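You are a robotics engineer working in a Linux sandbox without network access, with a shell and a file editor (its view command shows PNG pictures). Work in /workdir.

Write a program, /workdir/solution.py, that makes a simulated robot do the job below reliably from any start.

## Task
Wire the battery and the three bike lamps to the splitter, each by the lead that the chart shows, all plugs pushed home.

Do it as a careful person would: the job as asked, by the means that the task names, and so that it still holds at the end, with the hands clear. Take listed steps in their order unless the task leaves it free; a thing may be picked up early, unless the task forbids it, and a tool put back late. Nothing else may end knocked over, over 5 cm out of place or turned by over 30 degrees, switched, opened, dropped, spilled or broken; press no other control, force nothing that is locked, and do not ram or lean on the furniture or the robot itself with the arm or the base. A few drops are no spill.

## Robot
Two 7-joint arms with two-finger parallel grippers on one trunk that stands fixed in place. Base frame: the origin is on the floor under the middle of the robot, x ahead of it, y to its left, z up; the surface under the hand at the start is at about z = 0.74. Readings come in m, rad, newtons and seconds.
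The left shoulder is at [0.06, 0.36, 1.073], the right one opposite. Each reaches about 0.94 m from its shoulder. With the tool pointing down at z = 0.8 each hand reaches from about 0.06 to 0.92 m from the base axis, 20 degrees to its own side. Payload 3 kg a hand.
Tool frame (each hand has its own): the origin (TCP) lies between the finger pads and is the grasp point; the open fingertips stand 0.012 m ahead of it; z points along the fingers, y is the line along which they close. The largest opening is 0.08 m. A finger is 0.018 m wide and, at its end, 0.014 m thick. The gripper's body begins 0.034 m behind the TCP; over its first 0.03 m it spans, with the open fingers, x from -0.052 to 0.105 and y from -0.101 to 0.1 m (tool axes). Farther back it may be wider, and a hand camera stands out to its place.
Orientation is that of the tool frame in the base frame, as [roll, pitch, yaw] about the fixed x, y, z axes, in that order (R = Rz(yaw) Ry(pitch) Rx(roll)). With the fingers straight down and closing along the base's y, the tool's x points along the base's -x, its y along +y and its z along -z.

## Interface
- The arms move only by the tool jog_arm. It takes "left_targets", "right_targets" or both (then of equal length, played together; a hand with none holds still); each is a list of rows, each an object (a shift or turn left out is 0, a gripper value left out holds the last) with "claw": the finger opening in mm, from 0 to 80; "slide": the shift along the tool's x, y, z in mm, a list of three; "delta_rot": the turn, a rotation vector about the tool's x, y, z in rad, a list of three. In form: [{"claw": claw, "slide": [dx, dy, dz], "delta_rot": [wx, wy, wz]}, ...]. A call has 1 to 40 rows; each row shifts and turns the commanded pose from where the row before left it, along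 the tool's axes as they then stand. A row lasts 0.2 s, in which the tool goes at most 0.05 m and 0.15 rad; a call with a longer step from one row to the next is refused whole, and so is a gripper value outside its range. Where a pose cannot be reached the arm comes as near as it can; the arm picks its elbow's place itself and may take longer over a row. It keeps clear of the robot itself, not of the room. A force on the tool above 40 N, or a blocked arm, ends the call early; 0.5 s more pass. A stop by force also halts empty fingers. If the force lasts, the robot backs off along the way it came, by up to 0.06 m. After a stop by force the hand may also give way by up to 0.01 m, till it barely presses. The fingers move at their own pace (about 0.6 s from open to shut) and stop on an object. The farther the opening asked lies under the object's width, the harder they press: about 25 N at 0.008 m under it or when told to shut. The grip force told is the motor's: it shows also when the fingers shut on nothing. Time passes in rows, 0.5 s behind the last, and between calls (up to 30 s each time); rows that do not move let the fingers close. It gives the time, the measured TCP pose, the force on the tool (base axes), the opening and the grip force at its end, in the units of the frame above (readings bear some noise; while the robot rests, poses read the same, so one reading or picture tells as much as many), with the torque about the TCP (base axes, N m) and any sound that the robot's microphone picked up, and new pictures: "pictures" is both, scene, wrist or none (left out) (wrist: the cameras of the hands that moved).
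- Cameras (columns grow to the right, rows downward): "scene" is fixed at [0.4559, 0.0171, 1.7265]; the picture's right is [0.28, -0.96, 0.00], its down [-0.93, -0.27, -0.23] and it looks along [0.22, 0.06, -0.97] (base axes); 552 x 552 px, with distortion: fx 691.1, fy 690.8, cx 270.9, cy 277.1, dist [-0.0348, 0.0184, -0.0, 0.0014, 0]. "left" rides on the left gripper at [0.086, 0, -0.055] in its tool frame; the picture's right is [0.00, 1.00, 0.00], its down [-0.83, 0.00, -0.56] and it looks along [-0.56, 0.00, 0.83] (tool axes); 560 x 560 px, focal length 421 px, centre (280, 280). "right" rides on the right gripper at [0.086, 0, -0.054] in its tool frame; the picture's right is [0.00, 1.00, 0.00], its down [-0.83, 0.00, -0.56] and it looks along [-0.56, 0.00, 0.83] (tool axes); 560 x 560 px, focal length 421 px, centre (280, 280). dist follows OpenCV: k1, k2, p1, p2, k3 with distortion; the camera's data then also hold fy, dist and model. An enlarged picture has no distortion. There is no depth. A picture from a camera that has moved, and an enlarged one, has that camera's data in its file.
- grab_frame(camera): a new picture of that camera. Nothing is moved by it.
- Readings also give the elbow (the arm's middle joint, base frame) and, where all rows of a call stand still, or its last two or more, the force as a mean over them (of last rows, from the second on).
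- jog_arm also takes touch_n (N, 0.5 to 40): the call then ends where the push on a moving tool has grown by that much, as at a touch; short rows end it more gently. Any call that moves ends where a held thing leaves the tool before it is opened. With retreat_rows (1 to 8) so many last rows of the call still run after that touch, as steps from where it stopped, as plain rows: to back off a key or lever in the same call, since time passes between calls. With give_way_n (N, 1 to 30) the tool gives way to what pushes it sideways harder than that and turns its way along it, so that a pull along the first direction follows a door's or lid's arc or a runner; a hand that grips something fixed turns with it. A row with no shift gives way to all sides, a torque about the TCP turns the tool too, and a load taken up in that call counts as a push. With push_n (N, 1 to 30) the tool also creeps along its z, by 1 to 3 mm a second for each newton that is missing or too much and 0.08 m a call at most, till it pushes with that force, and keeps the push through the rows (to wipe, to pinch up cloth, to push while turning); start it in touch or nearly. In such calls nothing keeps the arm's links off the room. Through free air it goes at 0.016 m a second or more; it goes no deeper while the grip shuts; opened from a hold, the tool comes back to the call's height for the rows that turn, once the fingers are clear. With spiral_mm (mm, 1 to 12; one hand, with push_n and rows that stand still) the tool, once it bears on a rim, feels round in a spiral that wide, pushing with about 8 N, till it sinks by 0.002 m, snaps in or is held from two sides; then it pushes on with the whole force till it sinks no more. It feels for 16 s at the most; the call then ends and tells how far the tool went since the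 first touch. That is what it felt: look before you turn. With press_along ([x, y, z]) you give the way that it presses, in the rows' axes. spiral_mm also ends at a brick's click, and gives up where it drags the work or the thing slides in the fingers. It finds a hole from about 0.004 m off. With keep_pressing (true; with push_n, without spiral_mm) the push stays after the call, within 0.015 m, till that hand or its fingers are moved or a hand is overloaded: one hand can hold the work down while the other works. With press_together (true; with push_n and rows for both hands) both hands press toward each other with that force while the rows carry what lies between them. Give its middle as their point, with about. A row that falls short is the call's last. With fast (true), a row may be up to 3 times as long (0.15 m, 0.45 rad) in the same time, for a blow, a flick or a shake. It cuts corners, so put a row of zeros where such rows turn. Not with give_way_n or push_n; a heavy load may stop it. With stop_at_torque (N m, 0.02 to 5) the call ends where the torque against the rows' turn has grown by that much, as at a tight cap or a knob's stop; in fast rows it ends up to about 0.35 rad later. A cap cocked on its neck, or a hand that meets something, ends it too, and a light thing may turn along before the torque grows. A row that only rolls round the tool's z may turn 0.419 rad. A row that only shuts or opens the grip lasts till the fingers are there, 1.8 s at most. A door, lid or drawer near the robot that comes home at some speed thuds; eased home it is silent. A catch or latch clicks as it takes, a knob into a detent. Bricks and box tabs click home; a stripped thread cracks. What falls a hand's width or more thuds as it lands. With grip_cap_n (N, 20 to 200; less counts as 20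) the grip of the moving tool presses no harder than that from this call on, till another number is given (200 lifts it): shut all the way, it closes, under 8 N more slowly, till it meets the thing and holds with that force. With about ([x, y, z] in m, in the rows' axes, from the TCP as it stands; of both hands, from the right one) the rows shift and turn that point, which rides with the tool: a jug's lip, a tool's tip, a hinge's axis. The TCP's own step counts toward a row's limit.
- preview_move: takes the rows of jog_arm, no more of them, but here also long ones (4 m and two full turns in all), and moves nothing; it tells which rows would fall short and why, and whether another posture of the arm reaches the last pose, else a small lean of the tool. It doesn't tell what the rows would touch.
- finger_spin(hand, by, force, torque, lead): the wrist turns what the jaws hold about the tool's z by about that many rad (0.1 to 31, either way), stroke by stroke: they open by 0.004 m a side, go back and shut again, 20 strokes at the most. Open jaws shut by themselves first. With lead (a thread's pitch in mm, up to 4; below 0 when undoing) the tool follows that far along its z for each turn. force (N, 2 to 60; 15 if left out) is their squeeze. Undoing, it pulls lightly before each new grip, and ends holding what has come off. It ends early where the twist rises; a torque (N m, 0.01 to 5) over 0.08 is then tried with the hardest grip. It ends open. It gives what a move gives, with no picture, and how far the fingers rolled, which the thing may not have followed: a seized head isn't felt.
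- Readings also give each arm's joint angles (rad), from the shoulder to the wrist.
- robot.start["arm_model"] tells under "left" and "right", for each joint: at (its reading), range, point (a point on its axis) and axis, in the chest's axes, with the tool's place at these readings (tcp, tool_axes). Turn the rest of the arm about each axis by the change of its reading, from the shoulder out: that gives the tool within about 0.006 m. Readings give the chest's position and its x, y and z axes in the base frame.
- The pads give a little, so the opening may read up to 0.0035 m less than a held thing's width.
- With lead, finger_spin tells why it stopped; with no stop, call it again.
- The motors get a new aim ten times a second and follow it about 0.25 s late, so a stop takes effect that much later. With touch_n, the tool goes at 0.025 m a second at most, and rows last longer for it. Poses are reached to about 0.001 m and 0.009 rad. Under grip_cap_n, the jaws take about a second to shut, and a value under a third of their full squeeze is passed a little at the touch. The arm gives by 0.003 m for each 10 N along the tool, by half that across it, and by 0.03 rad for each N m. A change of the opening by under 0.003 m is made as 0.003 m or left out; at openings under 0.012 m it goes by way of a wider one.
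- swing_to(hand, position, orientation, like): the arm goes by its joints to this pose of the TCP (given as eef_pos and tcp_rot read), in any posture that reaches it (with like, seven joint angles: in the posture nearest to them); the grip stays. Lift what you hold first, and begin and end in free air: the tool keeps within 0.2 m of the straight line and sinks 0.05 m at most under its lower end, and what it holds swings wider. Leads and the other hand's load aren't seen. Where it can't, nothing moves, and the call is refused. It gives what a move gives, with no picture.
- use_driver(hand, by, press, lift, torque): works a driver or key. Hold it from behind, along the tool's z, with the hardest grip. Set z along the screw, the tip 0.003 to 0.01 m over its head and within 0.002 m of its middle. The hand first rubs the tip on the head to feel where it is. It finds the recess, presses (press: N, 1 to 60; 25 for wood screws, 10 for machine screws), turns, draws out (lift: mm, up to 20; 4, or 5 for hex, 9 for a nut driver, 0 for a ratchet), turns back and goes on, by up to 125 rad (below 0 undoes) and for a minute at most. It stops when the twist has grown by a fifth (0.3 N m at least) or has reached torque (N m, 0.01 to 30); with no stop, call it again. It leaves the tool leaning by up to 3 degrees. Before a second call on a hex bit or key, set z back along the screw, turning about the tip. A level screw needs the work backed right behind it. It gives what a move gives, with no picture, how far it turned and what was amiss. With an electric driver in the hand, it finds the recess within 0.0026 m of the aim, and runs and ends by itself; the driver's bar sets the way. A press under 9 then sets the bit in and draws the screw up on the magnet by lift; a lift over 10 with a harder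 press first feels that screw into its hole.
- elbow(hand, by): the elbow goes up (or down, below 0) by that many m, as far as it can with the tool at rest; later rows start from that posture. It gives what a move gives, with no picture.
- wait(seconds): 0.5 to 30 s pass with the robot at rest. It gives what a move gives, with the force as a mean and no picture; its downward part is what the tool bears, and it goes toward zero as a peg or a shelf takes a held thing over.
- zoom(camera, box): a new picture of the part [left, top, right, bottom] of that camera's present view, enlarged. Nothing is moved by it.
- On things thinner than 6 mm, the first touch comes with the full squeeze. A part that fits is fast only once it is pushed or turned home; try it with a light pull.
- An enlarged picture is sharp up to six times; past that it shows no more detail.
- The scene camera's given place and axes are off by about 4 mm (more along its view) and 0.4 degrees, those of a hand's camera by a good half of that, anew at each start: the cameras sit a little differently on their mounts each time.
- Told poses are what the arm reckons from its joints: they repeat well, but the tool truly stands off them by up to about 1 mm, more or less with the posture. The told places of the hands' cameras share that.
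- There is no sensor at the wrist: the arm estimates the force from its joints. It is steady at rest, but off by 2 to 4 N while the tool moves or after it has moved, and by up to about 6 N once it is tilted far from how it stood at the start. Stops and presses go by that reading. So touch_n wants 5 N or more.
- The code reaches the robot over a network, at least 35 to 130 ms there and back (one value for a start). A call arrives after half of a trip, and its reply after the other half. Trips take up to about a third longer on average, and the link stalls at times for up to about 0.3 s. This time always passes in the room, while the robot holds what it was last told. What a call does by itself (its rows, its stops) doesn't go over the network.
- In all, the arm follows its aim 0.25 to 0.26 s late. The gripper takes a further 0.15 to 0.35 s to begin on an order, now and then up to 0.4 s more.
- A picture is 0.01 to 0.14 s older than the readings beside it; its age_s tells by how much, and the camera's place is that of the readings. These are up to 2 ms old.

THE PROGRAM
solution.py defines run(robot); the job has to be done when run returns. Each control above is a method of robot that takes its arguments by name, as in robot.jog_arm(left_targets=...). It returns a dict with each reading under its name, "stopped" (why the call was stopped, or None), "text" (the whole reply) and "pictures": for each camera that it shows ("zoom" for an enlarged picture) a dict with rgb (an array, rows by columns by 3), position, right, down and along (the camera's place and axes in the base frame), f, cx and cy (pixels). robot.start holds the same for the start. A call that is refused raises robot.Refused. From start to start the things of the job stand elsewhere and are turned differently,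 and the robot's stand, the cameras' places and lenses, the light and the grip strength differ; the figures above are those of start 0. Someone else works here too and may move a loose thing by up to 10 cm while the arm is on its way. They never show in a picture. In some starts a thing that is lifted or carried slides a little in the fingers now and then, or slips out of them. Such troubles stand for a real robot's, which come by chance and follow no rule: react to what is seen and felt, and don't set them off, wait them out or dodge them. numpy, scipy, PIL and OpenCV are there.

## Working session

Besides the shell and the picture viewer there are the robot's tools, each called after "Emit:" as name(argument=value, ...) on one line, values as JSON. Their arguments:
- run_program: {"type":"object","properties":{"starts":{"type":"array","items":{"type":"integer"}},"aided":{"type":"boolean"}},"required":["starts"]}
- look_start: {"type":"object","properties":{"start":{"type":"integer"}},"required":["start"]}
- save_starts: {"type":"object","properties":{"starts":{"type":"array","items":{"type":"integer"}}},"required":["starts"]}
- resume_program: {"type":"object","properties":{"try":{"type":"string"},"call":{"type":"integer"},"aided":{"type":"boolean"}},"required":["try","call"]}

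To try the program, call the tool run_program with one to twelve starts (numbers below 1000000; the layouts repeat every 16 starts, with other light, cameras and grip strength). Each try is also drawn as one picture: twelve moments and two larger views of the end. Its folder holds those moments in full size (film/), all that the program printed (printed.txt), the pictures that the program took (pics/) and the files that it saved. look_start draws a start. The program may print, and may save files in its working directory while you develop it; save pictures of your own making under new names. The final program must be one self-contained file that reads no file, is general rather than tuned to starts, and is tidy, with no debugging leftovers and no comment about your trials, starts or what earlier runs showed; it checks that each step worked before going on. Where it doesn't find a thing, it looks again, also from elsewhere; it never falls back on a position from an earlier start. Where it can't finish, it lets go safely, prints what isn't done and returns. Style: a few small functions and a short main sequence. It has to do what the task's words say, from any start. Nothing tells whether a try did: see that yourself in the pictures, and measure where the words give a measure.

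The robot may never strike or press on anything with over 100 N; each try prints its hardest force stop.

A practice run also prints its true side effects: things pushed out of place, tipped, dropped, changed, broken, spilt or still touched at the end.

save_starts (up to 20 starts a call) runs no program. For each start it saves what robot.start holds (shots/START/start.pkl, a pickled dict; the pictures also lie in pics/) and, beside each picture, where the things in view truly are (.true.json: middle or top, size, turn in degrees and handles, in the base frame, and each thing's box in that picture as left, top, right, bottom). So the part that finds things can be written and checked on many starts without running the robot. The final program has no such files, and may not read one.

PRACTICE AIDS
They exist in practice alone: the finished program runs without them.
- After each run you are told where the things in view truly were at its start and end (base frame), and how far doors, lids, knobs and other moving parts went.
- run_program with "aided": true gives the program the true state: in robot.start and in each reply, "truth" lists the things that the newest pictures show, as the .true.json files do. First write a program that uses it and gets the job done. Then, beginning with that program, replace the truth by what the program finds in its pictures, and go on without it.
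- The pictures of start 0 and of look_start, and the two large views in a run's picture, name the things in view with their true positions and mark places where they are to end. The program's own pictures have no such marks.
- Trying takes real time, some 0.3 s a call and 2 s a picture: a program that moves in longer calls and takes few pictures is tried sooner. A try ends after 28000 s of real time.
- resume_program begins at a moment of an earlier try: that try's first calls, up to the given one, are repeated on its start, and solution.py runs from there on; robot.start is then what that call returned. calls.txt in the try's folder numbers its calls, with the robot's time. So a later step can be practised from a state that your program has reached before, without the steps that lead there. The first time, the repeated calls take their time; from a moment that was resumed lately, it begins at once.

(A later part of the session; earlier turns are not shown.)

```bash
cd /workdir && cat dev/main.py
```

```text
"""Wires the battery and the three lamps to the splitter.

The hand is too wide to come down on a plug near the units, so the leads are first laid out in
lanes in front of the board. Then each lead is plugged in, and all plugs are checked by eye.
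Once the board is found, all is reckoned in its frame: the origin is on the table under the middle
of the splitter's face, x points into the face and y to the left. A pose is (x, y, z, yaw, tilt).
"""
from collections import namedtuple

import cv2
import numpy as np
from scipy import ndimage, optimize
from scipy.spatial.transform import Rotation

SIDE = {'left': 1, 'right': -1}
SOCKETS = {'battery': 0.212, 'tail lamp': 0.128, 'TAIL': 0.057, 'IN': 0.019,
           'HELMET': -0.019, 'BAR': -0.057, 'bar lamp': -0.133, 'helmet lamp': -0.212}
CHART = {'red': ('IN', 'battery'), 'yellow': ('TAIL', 'tail lamp'),
         'blue': ('BAR', 'bar lamp'), 'white': ('HELMET', 'helmet lamp')}
SOCKET_Z = 0.042
PLUG_RADIUS, PLUG_HALF, PIN = 0.0065, 0.013, 0.009
LEAD_LENGTH = 0.40
FINGERTIP = 0.012
PAD_EDGES = [((8.6, 9.0, 7.5), (8.8, 9.1, -4.5), (0, 1, 0)),  # mm: two ends, and the way out of the pad
             ((7.3, 7.8, -6.0), (-6.7, 7.7, -5.9), (0, 1, 0)),
             ((-8.15, 1.5, -5.9), (-8.15, 6.5, -5.9), (-0.6, 0, -0.8)),
             ((7.3, 2.0, 11.1), (7.3, 7.0, 11.1), (0.6, 0, 0.8))]
GRID = np.stack(np.meshgrid(np.arange(-0.36, -0.0065, 0.001), np.arange(-0.42, 0.52, 0.001), 0.004,
                            indexing='ij'), -1)[:, :, 0]

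Plug = namedtuple('Plug', 'colour at heading')
Table = namedtuple('Table', 'plugs paint clutter front')
Grip = namedtuple('Grip', 'hand pose opening')


class Trouble(Exception):
    """A step did not go as planned."""


def note(*words):
    pass


# ---------------------------------------------------------------- geometry and pictures

def direction(heading, pitch=0.0):
    return np.array([np.cos(heading) * np.cos(pitch), np.sin(heading) * np.cos(pitch), np.sin(pitch)])


def tool_axes(yaw, tilt):
    return Rotation.from_euler('yz', [np.pi - tilt, yaw]).as_matrix()


def wrist_yaw(hand, yaw):
    """The same heading, counted within the turn that this wrist has."""
    middle = -SIDE[hand] * np.radians(58)
    return (yaw - middle + np.pi) % (2 * np.pi) - np.pi + middle


def climb(score, start, steps, tolerance=0.03):
    """The nearby maximum of score, and its value."""
    simplex = np.vstack([np.zeros(len(steps)), np.eye(len(steps))])
    best = optimize.minimize(lambda p: -score(start + p * steps), simplex[0], method='Nelder-Mead',
                             options={'initial_simplex': simplex, 'xatol': tolerance, 'fatol': np.inf})
    return start + best.x * steps, -best.fun


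def lattice(*ranges):
    return np.stack(np.meshgrid(*ranges), -1).reshape(-1, len(ranges))


class View:
    """A picture, with its camera moved by shift and placed in the frame (origin, axes)."""

    def __init__(self, picture, origin, axes, shift):
        told = np.array([picture['right'], picture['down'], picture['along']])
        self.axes = told @ axes
        self.eye = (picture['position'] + shift @ told - origin) @ axes
        self.f, self.centre = picture['f'], np.array([picture['cx'], picture['cy']]) - 0.5
        self.rgb = picture['rgb'].astype(np.float32)

    def sample(self, image, points):
        """The image's values where these points appear; nan outside it."""
        local = (points - self.eye) @ self.axes.T
        pixels = (self.centre + self.f * local[..., :2] / np.maximum(local[..., 2:], 1e-3)).astype(np.float32)
        values = cv2.remap(image, pixels.reshape(-1, *pixels.shape[-2:]), None, cv2.INTER_LINEAR, borderValue=np.nan)
        return values.reshape(points.shape[:-1])

    def shade(self, blur):
        return cv2.GaussianBlur(np.log(self.rgb.mean(axis=2) + 10), (0, 0), blur)

    def table_colour(self):
        red, green, blue = np.moveaxis(self.rgb, -1, 0)
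        return np.median(self.rgb[(green > 1.15 * red) & (green > 1.05 * blue) & (green > 30)], axis=0)

    def masks(self, table_colour):
        """Where each colour shows, judged against the table's own colour."""
        image = cv2.GaussianBlur(self.rgb, (0, 0), 0.7) / table_colour + 0.02
        level = image[..., 1]
        warm, cool = image[..., 0] / level, image[..., 2] / level
        masks = {'red': (warm > 2.2) & (cool > 0.8) & (cool < 1.6),
                 'yellow': (warm > 1.3) & (warm < 2.3) & (cool < 0.52),
                 'blue': (warm < 1.2) & (cool > 1.7),
                 'white': (warm > 1.14) & (warm < 1.6) & (cool > 0.95) & (cool < 1.45) & (level > 0.9),
                 'black': (warm > 1.1) & (warm < 1.9) & (cool > 0.95) & (cool < 1.7) & (level < 0.5),
                 'table': (abs(warm - 1) < 0.13) & (abs(cool - 1) < 0.16)}
        return {name: mask.astype(np.float32) for name, mask in masks.items()}


# ---------------------------------------------------------------- the robot

class Arms:
    """The robot, with its poses and pictures given in the board's frame."""

    def __init__(self, robot):
        self.robot, self.reply = robot, robot.start
        self.origin, self.axes = np.zeros(3), np.eye(3)
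        self.shift = {hand: np.zeros(3) for hand in SIDE}
        self.table_colour = {}

    def tool(self, hand):
        return (np.array(self.reply[hand + '_eef_pos']),
                Rotation.from_euler('xyz', self.reply[hand + '_tcp_rot']).as_matrix())

    def pose(self, hand):
        at, axes = self.tool(hand)
        axes = self.axes.T @ axes
        yaw = wrist_yaw(hand, np.arctan2(-axes[0, 1], axes[1, 1]))
        return np.r_[(at - self.origin) @ self.axes, yaw, np.arcsin(-axes[2, 0])]

    def gap(self, hand):
        return self.reply[hand + '_finger_gap']

    def view(self, hand):
        return View(self.reply['pictures'][hand], self.origin, self.axes, self.shift[hand])

    def stretch(self, hand, pose):
        """How far this pose is from the shoulder, along the floor."""
        return np.linalg.norm((self.origin + self.axes @ pose[:3])[:2] - (0.06, 0.36 * SIDE[hand]))

    def rows(self, hand, path, step):
        rows, last, axes = [], self.pose(hand), self.axes.T @ self.tool(hand)[1]
        for goal in np.array(path, float):
            count = 1 + int(max(np.linalg.norm((goal - last)[:3]) / step, np.linalg.norm((goal - last)[3:]) / 0.135))
            for pose in np.linspace(last, goal, count + 1)[1:]:
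                turned = tool_axes(*pose[3:])
                rows.append({'slide': ((pose - last)[:3] @ axes * 1000).tolist(),
                             'delta_rot': Rotation.from_matrix(axes.T @ turned).as_rotvec().tolist()})
                last, axes = pose, turned
        return rows

    def jog(self, rows, **options):
        self.reply = self.robot.jog_arm(**{hand + '_targets': own for hand, own in rows.items()}, **options)
        return self.reply['stopped']

    def move(self, paths, step=0.04, opening=None, look=False):
        """Takes each hand through its poses; opening goes to the first hand."""
        rows = {hand: self.rows(hand, path, step) for hand, path in paths.items()}
        count = max(len(own) for own in rows.values())
        rows = {hand: own + [{}] * (count - len(own)) for hand, own in rows.items()}
        if opening is not None:
            rows[next(iter(rows))][0]['claw'] = opening * 1000
        for first in range(0, count, 40):
            pictures = 'wrist' if look and first + 40 >= count else 'none'
            if self.jog({hand: own[first:first + 40] for hand, own in rows.items()}, pictures=pictures):
                raise Trouble(self.reply['stopped'])
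        for hand, path in paths.items():
            miss = self.pose(hand) - path[-1]
            if np.linalg.norm(miss[:3]) > 0.005 or np.linalg.norm(miss[3:]) > 0.05:
                raise Trouble(f'the {hand} hand fell short')

    def grip(self, hand, opening, **options):
        self.jog({hand: [{'claw': opening * 1000}]}, **options)

    def touch_down(self, hand, pose):
        """Lowers the hand slowly until the fingertips touch; gives the height of the tool there."""
        self.jog({hand: self.rows(hand, [at_height(pose, FINGERTIP - 0.005)], 0.003)}, touch_n=6)
        return self.pose(hand)[2]


def at_height(pose, z):
    return np.r_[pose[:2], z, pose[3:]]


def aside(hand):
    """The path that takes the other hand out of this one's way."""
    other = 'right' if hand == 'left' else 'left'
    return {other: [(-0.22, 0.5 * SIDE[other], 0.3, 0, 0)]}


# ---------------------------------------------------------------- finding the board

def camera_shift(arms, hand):
    """How far the hand's camera sits off its told place, from where it sees the finger pads."""
    view = View(arms.reply['pictures'][hand], *arms.tool(hand), np.zeros(3))
    edges = np.vstack([np.linspace(a, b, 12) for a, b, _ in PAD_EDGES]) / 1000 + (0, arms.gap(hand) / 2, 0)
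    out = 0.0003 * np.repeat([edge[2] for edge in PAD_EDGES], 12, axis=0)
    inside, outside = (np.vstack([points, points * (1, -1, 1)]) for points in (edges - out, edges + out))

    def contrast(shade, shift):
        step = view.sample(shade, outside - shift) - view.sample(shade, inside - shift)
        return np.nan_to_num(np.clip(step, -0.2, 0.6)).mean(axis=-1)

    shifts, sharp = lattice(*[np.arange(-0.0077, 0.008, 0.0007)] * 3), view.shade(0.8)
    rough = shifts[contrast(view.shade(2.0), shifts[:, None]).argmax()]
    return view.axes @ climb(lambda shift: contrast(sharp, shift), rough, [0.0004] * 3)[0]


def face_contrast(view, shade, boards, sockets, light, darks):
    """For boards (x, y, z, yaw): how much brighter the spots 'light' round each socket are than 'darks'."""
    x, y, z, yaw = np.moveaxis(boards[..., None, :], -1, 0)

    def brightness(spots):
        across, up = np.add.outer(sockets, spots[:, 0]).ravel(), np.tile(spots[:, 1], len(sockets))
        return view.sample(shade, np.stack([x - np.sin(yaw) * across, y + np.cos(yaw) * across, z + SOCKET_Z + up], -1))

    step = brightness(light) - np.max([brightness(dark) for dark in darks], axis=0)
    return np.nan_to_num(np.clip(step, -0.3, 0.7)).mean(axis=-1)


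def search_labels(views, table_z):
    """The board's rough place, from its row of white labels."""
    light, *darks = (lattice(np.linspace(-0.015, 0.015, 5), up) for up in (0.016, 0.002, -0.016, 0.027))
    sockets, shades, best = np.array(list(SOCKETS.values())), [view.shade(2.0) for view in views], (-1, None)
    for yaw in np.radians(np.arange(-12, 12.1, 1.5)):
        boards = lattice(np.arange(0.5, 0.9, 0.005), np.arange(-0.25, 0.3, 0.008), table_z, yaw)
        scores = sum(face_contrast(v, s, boards, sockets, light, darks) for v, s in zip(views, shades))
        best = max(best, (scores.max(), tuple(boards[scores.argmax()])))
    return np.array(best[1]), best[0]


def fit_rings(view, board, sockets):
    """The board's exact place, from the metal rings of these sockets."""
    around = np.linspace(0, 2 * np.pi, 24, endpoint=False)
    light, *darks = (radius * np.c_[np.cos(around), np.sin(around)] for radius in (0.0076, 0.0054, 0.0096))
    shade, near = view.shade(1.2), np.arange(-4, 5)

    def score(boards):
        return face_contrast(view, shade, boards, sockets, light, darks)

    boards = board + lattice(near * 0.0015, near * 0.002, near * 0.002, near * 0.006)
    return climb(score, boards[score(boards).argmax()], [0.001, 0.001, 0.001, 0.004])


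def find_board(arms):
    """Calibrates the hands' cameras and sets the frame on the board."""
    shifts = [[camera_shift(arms, hand) for hand in SIDE]]

    def look(paths):
        arms.move(paths, look=True)
        shifts.append([camera_shift(arms, hand) for hand in SIDE])
        arms.shift = dict(zip(SIDE, np.median(shifts, axis=0)))
        return [arms.view(hand) for hand in SIDE]

    for ahead, apart in ((0.45, 0.2), (0.38, 0.17), (0.52, 0.24)):
        board, score = search_labels(look({hand: [(ahead, apart * side, 1.05, 0, 0)] for hand, side in SIDE.items()}), 0.74)
        if score < 0.25:
            continue
        axes = Rotation.from_euler('z', board[3]).as_matrix()
        views = look({hand: [np.r_[board[:3] + axes @ (-0.13, 0.15 * side, 0.16), board[3], 0.26]] for hand, side in SIDE.items()})
        halves = np.array(list(SOCKETS.values())).reshape(2, 4)
        fits, scores = zip(*(fit_rings(view, board, half) for view, half in zip(views, halves)))
        note('board', board, score, fits, scores, arms.shift)
        if min(scores) > 0.15:
            left, right = (fit[:3] + half.mean() * direction(fit[3] + np.pi / 2) for fit, half in zip(fits, halves))
            yaw = np.arctan2(right[0] - left[0], left[1] - right[1])
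            arms.origin, arms.axes = (left + right) / 2, Rotation.from_euler('z', yaw).as_matrix()
            return
    raise Trouble('the board was not found')


# ---------------------------------------------------------------- finding the leads

def outline(eye, at, axis, grow):
    """Points on the outline of a plug's body as seen from eye, grown by so much."""
    side = np.cross(axis, at - eye)
    side /= np.linalg.norm(side)
    over = np.cross(axis, side) * np.sign((at - eye) @ axis)
    radius, half = PLUG_RADIUS + grow, PLUG_HALF + grow
    run, front = np.linspace(-0.011, 0.012, 8)[:, None], np.linspace(-1.2, 1.2, 9)[:, None]
    rear = np.c_[[-1.15, -1.0, -0.85, 0.85, 1.0, 1.15]]
    return at + np.vstack([run * axis + radius * side, run * axis - radius * side,
                           half * axis + radius * (np.sin(front) * side + np.cos(front) * over),
                           (0.0005 - half) * axis + (radius - 0.0005) * (np.sin(rear) * side - np.cos(rear) * over)])


def fit_plug(view, masks, colour, at, headings):
    """The plug of this colour near that place, and how well it fits (0 to 1)."""
    blur = 0.0007 * view.f / np.linalg.norm(at - view.eye)
    paint, black = (cv2.GaussianBlur(masks[name], (0, 0), blur) for name in (colour, 'black'))

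    def score(guess, band):
        middle, axis = np.r_[guess[:2], at[2]], direction(guess[2])
        edge = view.sample(paint, outline(view.eye, middle, axis, -band)) - view.sample(paint, outline(view.eye, middle, axis, band))
        sleeve = view.sample(black, middle - np.outer([0.018, 0.020, 0.022], axis))
        behind, ahead = (view.sample(paint, middle + np.outer([0.026, 0.028, 0.030], way * axis)) for way in (-1, 1))
        return np.nan_to_num(0.7 * edge.mean() + 0.2 * sleeve.mean() + 0.1 * (behind - ahead).mean())

    guesses = sorted((np.r_[at[:2], heading] for heading in headings), key=lambda guess: -score(guess, 0.003))
    rough = max((climb(lambda guess: score(guess, 0.003), start, [0.003, 0.003, 0.15], 0.1) for start in guesses[:4]),
                key=lambda result: result[1])[0]
    fine = climb(lambda guess: score(guess, 0.001), rough, [0.0007, 0.0007, 0.04])[0]
    return Plug(colour, np.r_[fine[:2], at[2]], fine[2]), score(fine, 0.002)
< truncated lines 305-326 >
...ew in views.items()}
    masks = {hand: view.masks(arms.table_colour[hand]) for hand, view in views.items()}
    flat = {hand: {name: views[hand].sample(mask, GRID) for name, mask in masks[hand].items()} for hand in SIDE}
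    by_left = np.isnan(flat['right']['table']) | (GRID[..., 1] > 0) & ~np.isnan(flat['left']['table'])
    joined = {name: np.where(by_left, flat['left'][name], flat['right'][name]) > 0.5 for name in flat['left']}
    top = table_top(joined['table'])
    plugs = {}
    for colour, sockets in CHART.items():
        fits = [fit for hand in SIDE for fit in loose_plugs(views[hand], masks[hand], colour, (flat[hand][colour] > 0.5) & top)]
        plugs[colour] = []
        for plug, score in sorted(fits, key=lambda fit: -fit[1] + 0.1 * abs(fit[0].at[1])):
            if score > 0.5 and all(np.linalg.norm(plug.at - other.at) > 0.012 for other in plugs[colour]):
                plugs[colour].append(plug)
        plugs[colour] = sorted(plugs[colour][:len(set(sockets) - plugged)], key=lambda plug: plug.at[1])
    clutter = ~joined['table'] & ndimage.binary_erosion(top, iterations=4, border_value=1)
    table = Table(plugs, {colour: joined[colour] & top for colour in CHART}, clutter, GRID[top[:, 420], 0, 0].min())
    note('table', table)
    return table


# ---------------------------------------------------------------- choosing grips

def patch(at, heading, along, across):
    """Points, one to the square millimetre, of a rectangle that lies at this place and heading."""
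    local = lattice(np.arange(*along, 0.001), np.arange(*across, 0.001))
    return at[:2] + local @ np.array([direction(heading)[:2], direction(heading + np.pi / 2)[:2]])


def covered(flat, points):
    """How many of the points fall on set cells of a map."""
    return ndimage.map_coordinates(flat.astype(np.uint8), (points - GRID[0, 0, :2]).T * 1000, order=0).sum()


def hand_fits(pose, plugged):
    """Whether the hand's body and camera, down at the table, miss the units and the plugs in them."""
    body = np.vstack([patch(pose, pose[3], (-0.025, 0.025), (-0.101, 0.101)),
                      patch(pose, pose[3], (-0.106, 0), (-0.02, 0.02))])
    return body[:, 0].max() < -0.004 and not any(
        np.any((body[:, 0] > -0.034) & (abs(body[:, 1] - SOCKETS[name]) < 0.01)) for name in plugged)


def fingers_fit(table, colour, at, heading, radius, opening):
    """Whether the open fingers come down on bare table, with no other lead between them."""
    reach = opening / 2 + 0.0145
    beside = sum(covered(table.clutter, patch(at, heading, (-0.01, 0.01), across))
                 for across in ((radius + 0.0035, reach), (-reach, -radius - 0.0035)))
    between = patch(at, heading, (-0.01, 0.01), (-radius - 0.003, radius + 0.003))
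    return beside + sum(covered(flat, between) for other, flat in table.paint.items() if other != colour) < 12


def plan_grip(arms, table, plugged, colour, at, heading, radius, goal):
    """A grip across the lead at this spot by the hand that best reaches it and the goal, or None."""
    opening = 2 * radius + 0.009
    for skew in np.radians([0, 10, -10, 20, -20]):
        if hand_fits(np.r_[at, heading + skew], plugged) and fingers_fit(table, colour, at, heading + skew, radius, opening):
            stretch = {hand: max(arms.stretch(hand, at), arms.stretch(hand, goal)) for hand in SIDE}
            for hand in sorted(SIDE, key=stretch.get):
                yaw = wrist_yaw(hand, heading + skew)
                if stretch[hand] < 0.79 and -3.75 < SIDE[hand] * yaw < 1.85:
                    return Grip(hand, np.r_[at[:2], FINGERTIP, yaw, 0], opening)
    return None


def plug_grip(arms, table, plugged, plug, goal):
    at = plug.at - 0.002 * direction(plug.heading)
    return plan_grip(arms, table, plugged, plug.colour, at, plug.heading, PLUG_RADIUS, goal)


def cable_spots(table, plugged, plug):
    """Places on the plug's cable that lie on the table, nearest first, with the heading toward the plug."""
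    cells = GRID[table.paint[plug.colour]]
    ends = [(other.at, 0.035) for other in table.plugs[plug.colour]]
    ends += [((0, SOCKETS[name], 0), 0.14) for name in plugged & set(CHART[plug.colour])]
    for cell in sorted(cells[::12], key=lambda cell: np.linalg.norm(cell - plug.at)):
        near = cells[np.linalg.norm(cells - cell, axis=1) < 0.011]
        if len(near) > 50 and all(np.linalg.norm(cell - end) > distance for end, distance in ends):
            at = near.mean(axis=0)
            axis = np.linalg.svd(near - at, full_matrices=False)[2][0]
            axis *= np.sign(axis @ (plug.at - at))
            yield at, np.arctan2(axis[1], axis[0])


def cable_grip(arms, table, plugged, plug, goal):
    grips = (plan_grip(arms, table, plugged, plug.colour, at, heading, 0.0025, goal)
             for at, heading in cable_spots(table, plugged, plug))
    return next(filter(None, grips), None)


def rake_spot(table, plugged, plug):
    """Where shut fingers fit between the board and the lead, as near to its plug as may be, or None."""
    spots = [(plug.at - 0.008 * direction(plug.heading), 0.0065)]
    spots += [(at, 0.0025) for at, _ in cable_spots(table, plugged, plug) if at[0] > -0.11]
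    wired = [flat for colour, flat in table.paint.items() if plugged & set(CHART[colour])]
    for at, radius in spots:
        for behind in (0.016, 0.012, 0.009, 0.006):
            start = np.r_[min(at[0] + radius + behind, -0.0175), at[1]]
            clear = covered(table.clutter, patch(start, 0, (-0.005, 0.009), (-0.015, 0.015))) < 12
            path = patch(start, 0, (-0.125 - start[0], 0.01), (-0.02, 0.02))
            if clear and start[0] - at[0] > radius + 0.005 and not any(covered(flat, path) > 12 for flat in wired) and (
                    start[0] < -0.05 or all(abs(SOCKETS[name] - at[1]) > 0.115 for name in plugged)):
                return start
    return None


# ---------------------------------------------------------------- handling the leads

def rake(arms, start):
    """Draws what lies in front of this spot away from the board with shut fingers."""
    hand = min(SIDE, key=lambda hand: arms.stretch(hand, np.r_[start, 0]))
    pose = np.r_[start, 0.03, 0, 0.21]
    note('rake', hand, start)
    arms.move({hand: [at_height(pose, 0.11), pose], **aside(hand)}, opening=0)
    height = arms.touch_down(hand, pose)
    note('touch', height)
    end = np.r_[-0.108, start[1] * 0.93, height + 0.0005, 0, 0.21]
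    arms.move({hand: [at_height(pose, end[2]), end, end + (0.006, 0, 0.003, 0, 0), end + (0.006, 0, 0.06, 0, 0)]}, step=0.012, look=True)


def take(arms, grip, width):
    """Comes down at the grip and shuts on something of that width; gives the table's height as felt."""
    arms.move({grip.hand: [at_height(grip.pose, 0.022)]}, step=0.02)
    height = arms.touch_down(grip.hand, grip.pose)
    note('touch', height)
    if height > FINGERTIP + 0.005:
        raise Trouble('the fingers came down on something')
    arms.move({grip.hand: [at_height(grip.pose, height + 0.0006)]})
    arms.grip(grip.hand, 0, pictures='wrist')
    note('gap', arms.gap(grip.hand))
    if not width - 0.0036 < arms.gap(grip.hand) < width + 0.001:
        raise Trouble('the grip missed')
    return height - FINGERTIP


def pick_plug(arms, grip, plug):
    """Looks at the plug from close by and grips it; gives its middle in the tool's axes."""
    hand = grip.hand
    arms.move({hand: [at_height(grip.pose, 0.065)], **aside(hand)}, opening=grip.opening, look=True)
    view = arms.view(hand)
    seen, score = fit_plug(view, view.masks(arms.table_colour[hand]), plug.colour, plug.at, [plug.heading])
    note('hover', plug, seen, score)
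    if score < 0.6 or np.linalg.norm(seen.at - plug.at) > 0.008:
        raise Trouble('the plug is no longer there')
    floor = take(arms, grip._replace(pose=grip.pose + np.r_[seen.at - plug.at, seen.heading - plug.heading, 0]), 2 * PLUG_RADIUS)
    pose = arms.pose(hand)
    return np.array([(pose[:3] - seen.at) @ direction(pose[3]), 0, pose[2] - floor - PLUG_RADIUS]), floor


def within_reach(path, colour, plugged, length):
    """The path, drawn in where a lead of this length that is plugged in at its other end would go taut."""
    path = np.array(path, float)
    for name in plugged & set(CHART[colour]):
        mouth = np.array([-0.04, SOCKETS[name], SOCKET_Z])
        away = path[:, :3] - mouth
        path[:, :3] = mouth + away * np.minimum(1, (length - 0.08) / np.linalg.norm(away, axis=1))[:, None]
    return path


def let_go(arms, hand):
    arms.grip(hand, max(arms.gap(hand) + 0.008, 0.014))
    pose = arms.pose(hand)
    arms.move({hand: [at_height(pose, max(pose[2], 0.11))]})


def lay_down(arms, hand, colour, plugged, place, overhang):
    """Lays the held lead down so that its plug, overhang beyond the fingers, points outward at place."""
    start, side = arms.pose(hand), np.sign(place[1])
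    yaw = wrist_yaw(hand, side * np.pi / 2)
    height = 0.04 + min(overhang, 0.12)
    above = np.r_[place[0], place[1] - side * min(overhang, 0.025), height, yaw, 0]
    down = np.r_[place[0], place[1] - side * overhang, FINGERTIP + 0.002, yaw, 0]
    path = [at_height(start, height), above, down]
    if not all(hand_fits(pose, plugged) for pose in np.linspace(start, above, 6)):
        path = [at_height(start, max(height, 0.06)), at_height(above, max(height, 0.06)), down]
    arms.move({hand: within_reach(path, colour, plugged, LEAD_LENGTH - overhang)}, step=0.025)
    let_go(arms, hand)


def bring(arms, table, plugged, plug, place):
    """One move that gets a plug to, or nearer to, a clear place."""
    grip = plug_grip(arms, table, plugged, plug, place)
    note('bring', plug, place, grip)
    if grip:
        pick_plug(arms, grip, plug)
        return lay_down(arms, grip.hand, plug.colour, plugged, place, 0)
    grip = cable_grip(arms, table, plugged, plug, place)
    start = rake_spot(table, plugged, plug) if plug.at[0] > -0.11 else None
    overhang = np.linalg.norm(grip.pose[:2] - plug.at[:2]) if grip else np.inf
    if start is not None and np.linalg.norm(start - plug.at[:2]) + 0.04 < overhang:
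        return rake(arms, start)
    if not grip:
        raise Trouble(f'no hold on the {plug.colour} lead')
    note('cable grip', grip, overhang)
    arms.move({grip.hand: [at_height(grip.pose, 0.065)], **aside(grip.hand)}, opening=grip.opening)
    take(arms, grip, 0.0045)
    lay_down(arms, grip.hand, plug.colour, plugged, place, overhang)


def plug_in(arms, grip, plug, name, plugged):
    """Carries a plug to the socket and pushes it home."""
    hand = grip.hand
    held, floor = pick_plug(arms, grip, plug)
    home = np.r_[held[0] - PLUG_HALF, SOCKETS[name], SOCKET_Z + floor + held[2], 0, 0]
    start, ready = arms.pose(hand), home - (PIN + 0.004, 0, 0, 0, 0)
    clear = np.r_[start[0] - 0.05, 0.7 * start[1] + 0.3 * home[1], 0.12, 0.6 * start[3], 0]
    path = [at_height(start, 0.05), clear, ready + (-0.03, 0, 0.05, 0, 0), ready - (0.015, 0, 0, 0, 0)]
    arms.move({hand: within_reach(path, plug.colour, plugged, LEAD_LENGTH)}, step=0.025, look=True)
    arms.robot.zoom(camera=hand, box=[190, 340, 370, 520])
    arms.move({hand: [ready]}, step=0.01)
    arms.jog({hand: [{}] * 3}, push_n=22, spiral_mm=6, press_along=[-1, 0, 0])
    note('pushed', name, held, floor, arms.pose(hand) - home, arms.reply['text'].split('chest axes')[1].split('\n')[1:])
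    if 'snap' not in arms.reply['text']:
        arms.move({hand: [ready - (0.01, 0, 0, 0, 0)]}, step=0.01)
        raise Trouble(f'the {plug.colour} plug did not go into {name}')
    let_go(arms, hand)
    plugged.add(name)


def recover(arms, plugged):
    """After trouble: sets down what a hand still holds, away from the board, and lifts both hands."""
    for hand in SIDE:
        pose = arms.pose(hand)
        try:
            if arms.reply[hand + '_grasp_force'] > 5 and arms.gap(hand) > 0.001 and pose[2] > 0.025:
                pose[0] = min(pose[0], -0.14)
                arms.move({hand: [pose, at_height(pose, 0.025)]}, step=0.02)
                arms.touch_down(hand, pose)
            if pose[2] < 0.2:
                let_go(arms, hand)
        except Trouble as trouble:
            note('recover', trouble)


# ---------------------------------------------------------------- the job

def misplaced(arms, table, places):
    """The plugs that are not yet in their lanes, each with its place; the farthest from the board first."""
    last = max(places, key=lambda colour: places[colour][0])
    todo = []
    for colour, plugs in table.plugs.items():
        for plug, side in zip(plugs, (-1, 1) if len(plugs) == 2 else [np.sign(plug.at[1]) for plug in plugs]):
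            place = places[colour] * (1, side, 1)
            in_lane = abs(plug.at[0] - place[0]) < 0.014 and side * plug.at[1] > 0.165
            if not (in_lane or colour == last) or not plug_grip(arms, table, set(), plug, place):
                todo.append((plug, place))
    return sorted(todo, key=lambda entry: entry[0].at[0])


def lay_out(arms):
    """Spreads the leads in lanes clear of the board; gives each lead's place, the nearest lane first."""
    table = survey(arms, set())
    order = sorted(CHART, key=lambda colour: -GRID[table.paint[colour]][:, 0].mean())
    lanes = np.linspace(-0.122, max(table.front + 0.027, -0.26), len(order))
    places = {colour: np.array([lane, 0.197, PLUG_RADIUS]) for colour, lane in zip(order, lanes)}
    for _ in range(24):
        todo = misplaced(arms, table, places)
        if not todo:
            break
        try:
            bring(arms, table, set(), *todo[0])
        except Trouble as trouble:
            note('trouble', trouble)
            recover(arms, set())
        table = survey(arms, set())
    return places


def wire(arms, colour, place, plugged):
    """Plugs a lead in: its far end into the splitter, then its near end into the battery or lamp."""
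    side = np.sign(SOCKETS[CHART[colour][1]])
    for _ in range(8):
        free = [name for name in CHART[colour] if name not in plugged]
        if not free:
            return
        table = survey(arms, plugged)
        if not table.plugs[colour]:
            continue
        plug = min(table.plugs[colour], key=lambda plug: side * plug.at[1])
        try:
            grip = plug_grip(arms, table, plugged, plug, np.array([-0.015, SOCKETS[free[0]], 0]))
            note('wire', plug, free, grip)
            if grip:
                plug_in(arms, grip, plug, free[0], plugged)
            else:
                bring(arms, table, plugged, plug, place * (1, side if len(free) == 1 else -side, 1))
        except Trouble as trouble:
            note('trouble', trouble)
            recover(arms, plugged)


def run(robot):
    arms, plugged = Arms(robot), set()
    find_board(arms)
    for colour, place in lay_out(arms).items():
        wire(arms, colour, place, plugged)
    survey(arms, plugged)
    print('not plugged:', sorted(set(SOCKETS) - plugged))
```

```bash
cd /workdir && cat dev/dbg.py && cat dev/mont.py && ls runs dev && nproc
```

```text
# ---- development wrapper
import pickle as _pickle, traceback as _tb
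np.set_printoptions(precision=4, suppress=True, linewidth=200)
_S = {'t': 0, 'n': 0, 'k': 0}
_LOG = []
def note(*words):
    if words[0] == 'table':
        t = words[1]
        im = np.full(t.clutter.shape + (3,), (60, 100, 60), np.uint8); im[t.clutter] = (20, 20, 20)
        for c, v in (('red', (0, 0, 255)), ('yellow', (0, 230, 255)), ('blue', (255, 120, 0)), ('white', (255, 255, 255))): im[t.paint[c]] = v
        for ps in t.plugs.values():
            for p in ps:
                a = ((p.at - GRID[0, 0])[:2] * 1000)[::-1]; b = a + 30 * direction(p.heading)[1::-1]
                cv2.line(im, tuple(map(int, a)), tuple(map(int, b)), (255, 0, 255), 1)
        im = im[::-1, ::-1].copy()[:300, 100:840]
        cv2.putText(im, f"{_S['k']} t={_S['t']:.0f} call {_S['n']}", (5, 292), 0, 0.6, (0, 255, 255), 2)
        cv2.imwrite(f"map{_S['k']:02d}.png", im)
        words = ('map', _S['k'], ' '.join(f"{p.colour[0]}({p.at[0]*1000:.0f},{p.at[1]*1000:.0f},{(np.degrees(p.heading)+180)%360-180:.0f})" for ps in t.plugs.values() for p in ps))
        _S['k'] += 1
    with open('notes.txt', 'a') as f: print(f"[{_S['t']:.0f}s #{_S['n']}]", *words, file=f)
class _Spy:
    def __init__(self, robot): self._r = robot; self.start = robot.start; self.Refused = robot.Refused
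    def __getattr__(self, name):
        def call(**kw):
            r = getattr(self._r, name)(**kw)
            _S['n'] += 1; _S['t'] = r.get('t', _S['t'])
            _LOG.append((name, kw, {k: (v if k != 'pictures' else {c: {a: b for a, b in p.items() if a != 'rgb'} for c, p in (v or {}).items()}) for k, v in r.items()}))
            return r
        return call
_run, _init = run, Arms.__init__
def _keep(self, robot): _init(self, robot); _S['arms'] = self
Arms.__init__ = _keep
def run(robot):
    try: _run(_Spy(robot))
    except Exception: note(_tb.format_exc()); print('CRASH', _tb.format_exc()[-300:])
    a = _S['arms']
    _pickle.dump({'log': _LOG, 'origin': a.origin, 'axes': a.axes, 'shift': a.shift, 'table_colour': a.table_colour}, open('log.pkl', 'wb'))
import sys,cv2,numpy as np,os
def mont(files,out,cols=3,size=560,flip=True,crop=None):
    ims=[]
    for f in files:
        im=cv2.imread(f) if isinstance(f,str) else f
        if isinstance(f,str) and flip and 'scene' not in f and 'film' not in f: im=im[::-1,::-1]
        if crop: im=im[crop[1]:crop[3],crop[0]:crop[2]]
        im=cv2.resize(im,(size,int(size*im.shape[0]/im.shape[1])),interpolation=cv2.INTER_AREA if size<im.shape[1] else cv2.INTER_CUBIC)
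        if isinstance(f,str): cv2.putText(im,os.path.basename(f)[:-4],(5,im.shape[0]-8),0,0.6,(0,255,255),2)
        ims.append(im)
    H=max(i.shape[0] for i in ims)
    ims=[np.vstack([i,np.zeros((H-i.shape[0],size,3),np.uint8)]) for i in ims]
    while len(ims)%cols: ims.append(np.zeros_like(ims[0]))
    cv2.imwrite(out,np.vstack([np.hstack(ims[i:i+cols]) for i in range(0,len(ims),cols)]))
if __name__=='__main__':
    mont(sys.argv[4:],sys.argv[1],int(sys.argv[2]),int(sys.argv[3]))
dev:
calib.py
dbg.py
exlib.py
geo.py
main.py
mont.py
p1.py
p2.py
p3.py
rect.py
t1.py
t2.py
t3.py
t4.py
t5.py
t6.py

runs:
002_start0
003_start0
004_start1
004_start2
004_start3
004_start5
004_start6
004_start9
2
```

```bash
cd /workdir && sed -n 300,330p dev/main.py
```

```text
    rough = max((climb(lambda guess: score(guess, 0.003), start, [0.003, 0.003, 0.15], 0.1) for start in guesses[:4]),
                key=lambda result: result[1])[0]
    fine = climb(lambda guess: score(guess, 0.001), rough, [0.0007, 0.0007, 0.04])[0]
    return Plug(colour, np.r_[fine[:2], at[2]], fine[2]), score(fine, 0.002)


def loose_plugs(view, masks, colour, flat):
    """Fits a plug wherever the flat map of this colour is too thick for a cable."""
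    cores, count = ndimage.label(ndimage.distance_transform_edt(flat) > 4.2)
    cores = [GRID[cores == index + 1] for index in range(count)]
    return [fit_plug(view, masks, colour, np.r_[core.mean(axis=0)[:2], PLUG_RADIUS], np.arange(16) * np.pi / 8)
            for core in cores if 12 < len(core) < 500]


def table_top(green):
    """The map's cells that belong to the table."""
    green = cv2.morphologyEx(green.astype(np.uint8), cv2.MORPH_OPEN, np.ones((9, 9)))
    return cv2.fillConvexPoly(np.zeros_like(green), cv2.convexHull(cv2.findNonZero(green)), 1) > 0


def survey(arms, plugged, nudge=0.0):
    """Looks down with both hands: the loose plugs, and maps of the leads and of all that lies on the table."""
    paths = {hand: [(-0.15 - nudge, (0.18 + nudge) * side, 0.285 + nudge, 0, -0.26)] for hand, side in SIDE.items()}
    arms.move(paths, look=True)
    views = {hand: arms.view(hand) for hand in SIDE}
    arms.table_colour = {hand: view.table_colour() for hand, view in views.items()}
    masks = {hand: view.masks(arms.table_colour[hand]) for hand, view in views.items()}
    flat = {hand: {name: views[hand].sample(mask, GRID) for name, mask in masks[hand].items()} for hand in SIDE}
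    by_left = np.isnan(flat['right']['table']) | (GRID[..., 1] > 0) & ~np.isnan(flat['left']['table'])
    joined = {name: np.where(by_left, flat['left'][name], flat['right'][name]) > 0.5 for name in flat['left']}
    top = table_top(joined['table'])
```

Emit:
run_program(starts=[0,1,2,3], aided=true)

```text
start 0: the program ran to its end; ended at 650 s after 318 calls; force stops 0; side effects: none; picture: runs/005_start0/film.png
truly, at the start (base frame, m): blue lead middle [0.719, 0.017, 0.743]; blue plug middle [0.73, 0.218, 0.746], turned -3.0 degrees; blue plug middle [0.708, -0.185, 0.746], turned 177.0 degrees; red lead middle [0.698, 0.174, 0.743]; red plug middle [0.704, 0.37, 0.746], turned -16.0 degrees; red plug middle [0.707, -0.026, 0.746], turned 175.0 degrees; white lead middle [0.677, 0.084, 0.744]; white plug middle [0.742, 0.272, 0.746], turned -31.0 degrees; white plug middle [0.659, -0.114, 0.746], turned -178.0 degrees; yellow lead middle [0.612, 0.077, 0.743]; yellow plug middle [0.611, 0.279, 0.746], turned 0.0 degrees; yellow plug middle [0.612, -0.124, 0.746], turned -180.0 degrees; pedal platform middle [0.777, 0.51, 0.81], turned -90.0 degrees
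truly, at the end (base frame, m): blue lead middle [0.724, 0.015, 0.743]; blue plug middle [0.734, 0.212, 0.747], turned 4.0 degrees; blue plug middle [0.638, -0.154, 0.747], turned 131.0 degrees; red lead middle [0.654, 0.185, 0.76]; red plug middle [0.749, 0.292, 0.782], turned -91.0 degrees; red plug middle [0.749, 0.099, 0.782], turned -90.0 degrees; white lead middle [0.654, -0.035, 0.76]; white plug middle [0.749, 0.061, 0.782], turned -90.0 degrees; white plug middle [0.749, -0.132, 0.782], turned -90.0 degrees; yellow lead middle [0.645, 0.161, 0.762]; yellow plug middle [0.749, 0.208, 0.782], turned -90.0 degrees; yellow plug middle [0.749, 0.137, 0.782], turned -90.0 degrees; pedal platform middle [0.777, 0.51, 0.81], turned -90.0 degrees; wiring chart middle [0.948, 0.034, 0.873], turned -96.0 degrees
not plugged: ['BAR', 'bar lamp']

start 1: the program ran to its end; ended at 655 s after 320 calls; force stops 4, the hardest at 40 N; side effects: none; picture: runs/005_start1/film.png
truly, at the start (base frame, m): blue lead middle [0.642, 0.003, 0.743]; blue plug middle [0.64, 0.205, 0.746], turned 0.0 degrees; blue plug middle [0.643, -0.199, 0.746], turned -180.0 degrees; red lead middle [0.597, 0.072, 0.743]; red plug middle [0.607, 0.273, 0.746], turned -2.0 degrees; red plug middle [0.59, -0.13, 0.746], turned 179.0 degrees; white lead middle [0.572, -0.029, 0.743]; white plug middle [0.547, 0.171, 0.746], turned 7.0 degrees; white plug middle [0.598, -0.229, 0.746], turned -172.0 degrees; yellow lead middle [0.477, 0.007, 0.743]; yellow plug middle [0.477, 0.209, 0.746], turned 0.0 degrees; yellow plug middle [0.476, -0.195, 0.746], turned 180.0 degrees; pedal platform middle [0.677, 0.46, 0.81], turned -90.0 degrees; spindle nut middle [0.594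, 0.49, 0.763], turned -90.0 degrees; wiring chart middle [0.856, 0.087, 0.873], turned -88.0 degrees
truly, at the end (base frame, m): blue lead middle [0.543, -0.06, 0.763]; blue plug middle [0.649, -0.027, 0.782], turned -90.0 degrees; blue plug middle [0.649, -0.103, 0.782], turned -90.0 degrees; red lead middle [0.554, 0.145, 0.76]; red plug middle [0.649, 0.242, 0.782], turned -90.0 degrees; red plug middle [0.649, 0.049, 0.782], turned -90.0 degrees; white lead middle [0.551, -0.084, 0.768]; white plug middle [0.649, 0.011, 0.782], turned 90.0 degrees; white plug middle [0.649, -0.182, 0.782], turned 90.0 degrees; yellow lead middle [0.545, 0.111, 0.762]; yellow plug middle [0.649, 0.158, 0.782], turned -90.0 degrees; yellow plug middle [0.649, 0.087, 0.782], turned -90.0 degrees; pedal platform middle [0.677, 0.46, 0.81], turned -90.0 degrees; spindle nut middle [0.594, 0.49, 0.763], turned -90.0 degrees; wiring chart middle [0.856, 0.087, 0.873], turned -88.0 degrees
not plugged: []

start 2: the program ran to its end; ended at 354 s after 171 calls; force stops 4, the hardest at 40 N; side effects: none; picture: runs/005_start2/film.png
truly, at the start (base frame, m): blue lead middle [0.577, -0.024, 0.744]; blue plug middle [0.57, 0.178, 0.747], turned 1.0 degrees; blue plug middle [0.58, -0.226, 0.746], turned -179.0 degrees; red lead middle [0.563, 0.044, 0.743]; red plug middle [0.595, 0.243, 0.746], turned -8.0 degrees; red plug middle [0.534, -0.156, 0.746], turned 171.0 degrees; white lead middle [0.482, -0.076, 0.744]; white plug middle [0.442, 0.12, 0.746], turned 7.0 degrees; white plug middle [0.518, -0.274, 0.746], turned -170.0 degrees; yellow lead middle [0.496, 0.033, 0.743]; yellow plug middle [0.507, 0.235, 0.746], turned -5.0 degrees;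 yellow plug middle [0.473, -0.167, 0.746], turned 172.0 degrees; pedal platform middle [0.627, 0.41, 0.81], turned -90.0 degrees; spindle nut middle [0.544, 0.44, 0.763], turned -90.0 degrees; wiring chart middle [0.831, 0.003, 0.873], turned -91.0 degrees; leaflet middle [0.836, 0.58, 0.873], turned -90.0 degrees
truly, at the end (base frame, m): blue lead middle [0.523, 0.004, 0.743]; blue plug middle [0.502, 0.203, 0.747], turned 3.0 degrees; blue plug middle [0.571, -0.191, 0.747], turned -164.0 degrees; red lead middle [0.503, 0.093, 0.761]; red plug middle [0.599, 0.192, 0.783], turned -89.0 degrees; red plug middle [0.599, -0.001, 0.782], turned -90.0 degrees; white lead middle [0.503, -0.133, 0.76]; white plug middle [0.599, -0.039, 0.782], turned -90.0 degrees; white plug middle [0.599, -0.232, 0.782], turned -91.0 degrees; yellow lead middle [0.495, 0.063, 0.762]; yellow plug middle [0.599, 0.108, 0.782], turned -90.0 degrees; yellow plug middle [0.599, 0.037, 0.782], turned -90.0 degrees; pedal platform middle [0.627, 0.41, 0.81], turned -90.0 degrees; spindle nut middle [0.544, 0.44, 0.763], turned -90.0 degrees; wiring chart middle [0.831, 0.003, 0.873], turned -91.0 degrees
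not plugged: ['BAR', 'bar lamp']

start 3: the program ran to its end; ended at 758 s after 366 calls; force stops 6, the hardest at 40 N; side effects: none; picture: runs/005_start3/film.png
truly, at the start (base frame, m): blue lead middle [0.586, -0.015, 0.743]; blue plug middle [0.592, 0.187, 0.746], turned -2.0 degrees; blue plug middle [0.578, -0.216, 0.746], turned 178.0 degrees; red lead middle [0.547, 0.081, 0.744]; red plug middle [0.572, 0.281, 0.746], turned -1.0 degrees; red plug middle [0.526, -0.119, 0.746], turned 177.0 degrees; white lead middle [0.473, -0.035, 0.743]; white plug middle [0.508, 0.164, 0.746], turned -10.0 degrees; white plug middle [0.439, -0.234, 0.746], turned 170.0 degrees; yellow lead middle [0.551, 0.077, 0.743]; yellow plug middle [0.512, 0.274, 0.746], turned 1.0 degrees; yellow plug middle [0.595, -0.12, 0.747], turned -172.0 degrees; pedal platform middle [0.627, 0.46, 0.81], turned -90.0 degrees; spindle nut middle [0.544, 0.49, 0.763], turned -90.0 degrees; wiring chart middle [0.806, 0.038, 0.873], turned -94.0 degrees; orange t-shirt middle [0.527, -0.578, 0.742], its own corners (two of the hem, then the upper outer ends) [[0.759, -0.744, 0.742], [0.759, -0.411, 0.742], [0.412, -0.325, 0.743], [0.412, -0.83, 0.743]], the middle of its top edge [0.324, -0.578, 0.742], 100% lying open
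truly, at the end (base frame, m): blue lead middle [0.496, -0.004, 0.743]; blue plug middle [0.492, 0.198, 0.747], turned 1.0 degrees; blue plug middle [0.531, -0.201, 0.747], turned -157.0 degrees; red lead middle [0.501, 0.141, 0.769]; red plug middle [0.599, 0.242, 0.782], turned -90.0 degrees; red plug middle [0.599, 0.049, 0.782], turned -90.0 degrees; white lead middle [0.503, -0.084, 0.76]; white plug middle [0.599, 0.011, 0.782], turned -89.0 degrees; white plug middle [0.599, -0.182, 0.782], turned -90.0 degrees; yellow lead middle [0.494, 0.126, 0.766]; yellow plug middle [0.599, 0.158, 0.782], turned 90.0 degrees; yellow plug middle [0.599, 0.087, 0.782], turned 90.0 degrees; pedal platform middle [0.627, 0.46, 0.81], turned -90.0 degrees; wiring chart middle [0.806, 0.038, 0.873], turned -94.0 degrees
not plugged: ['BAR', 'bar lamp']
```

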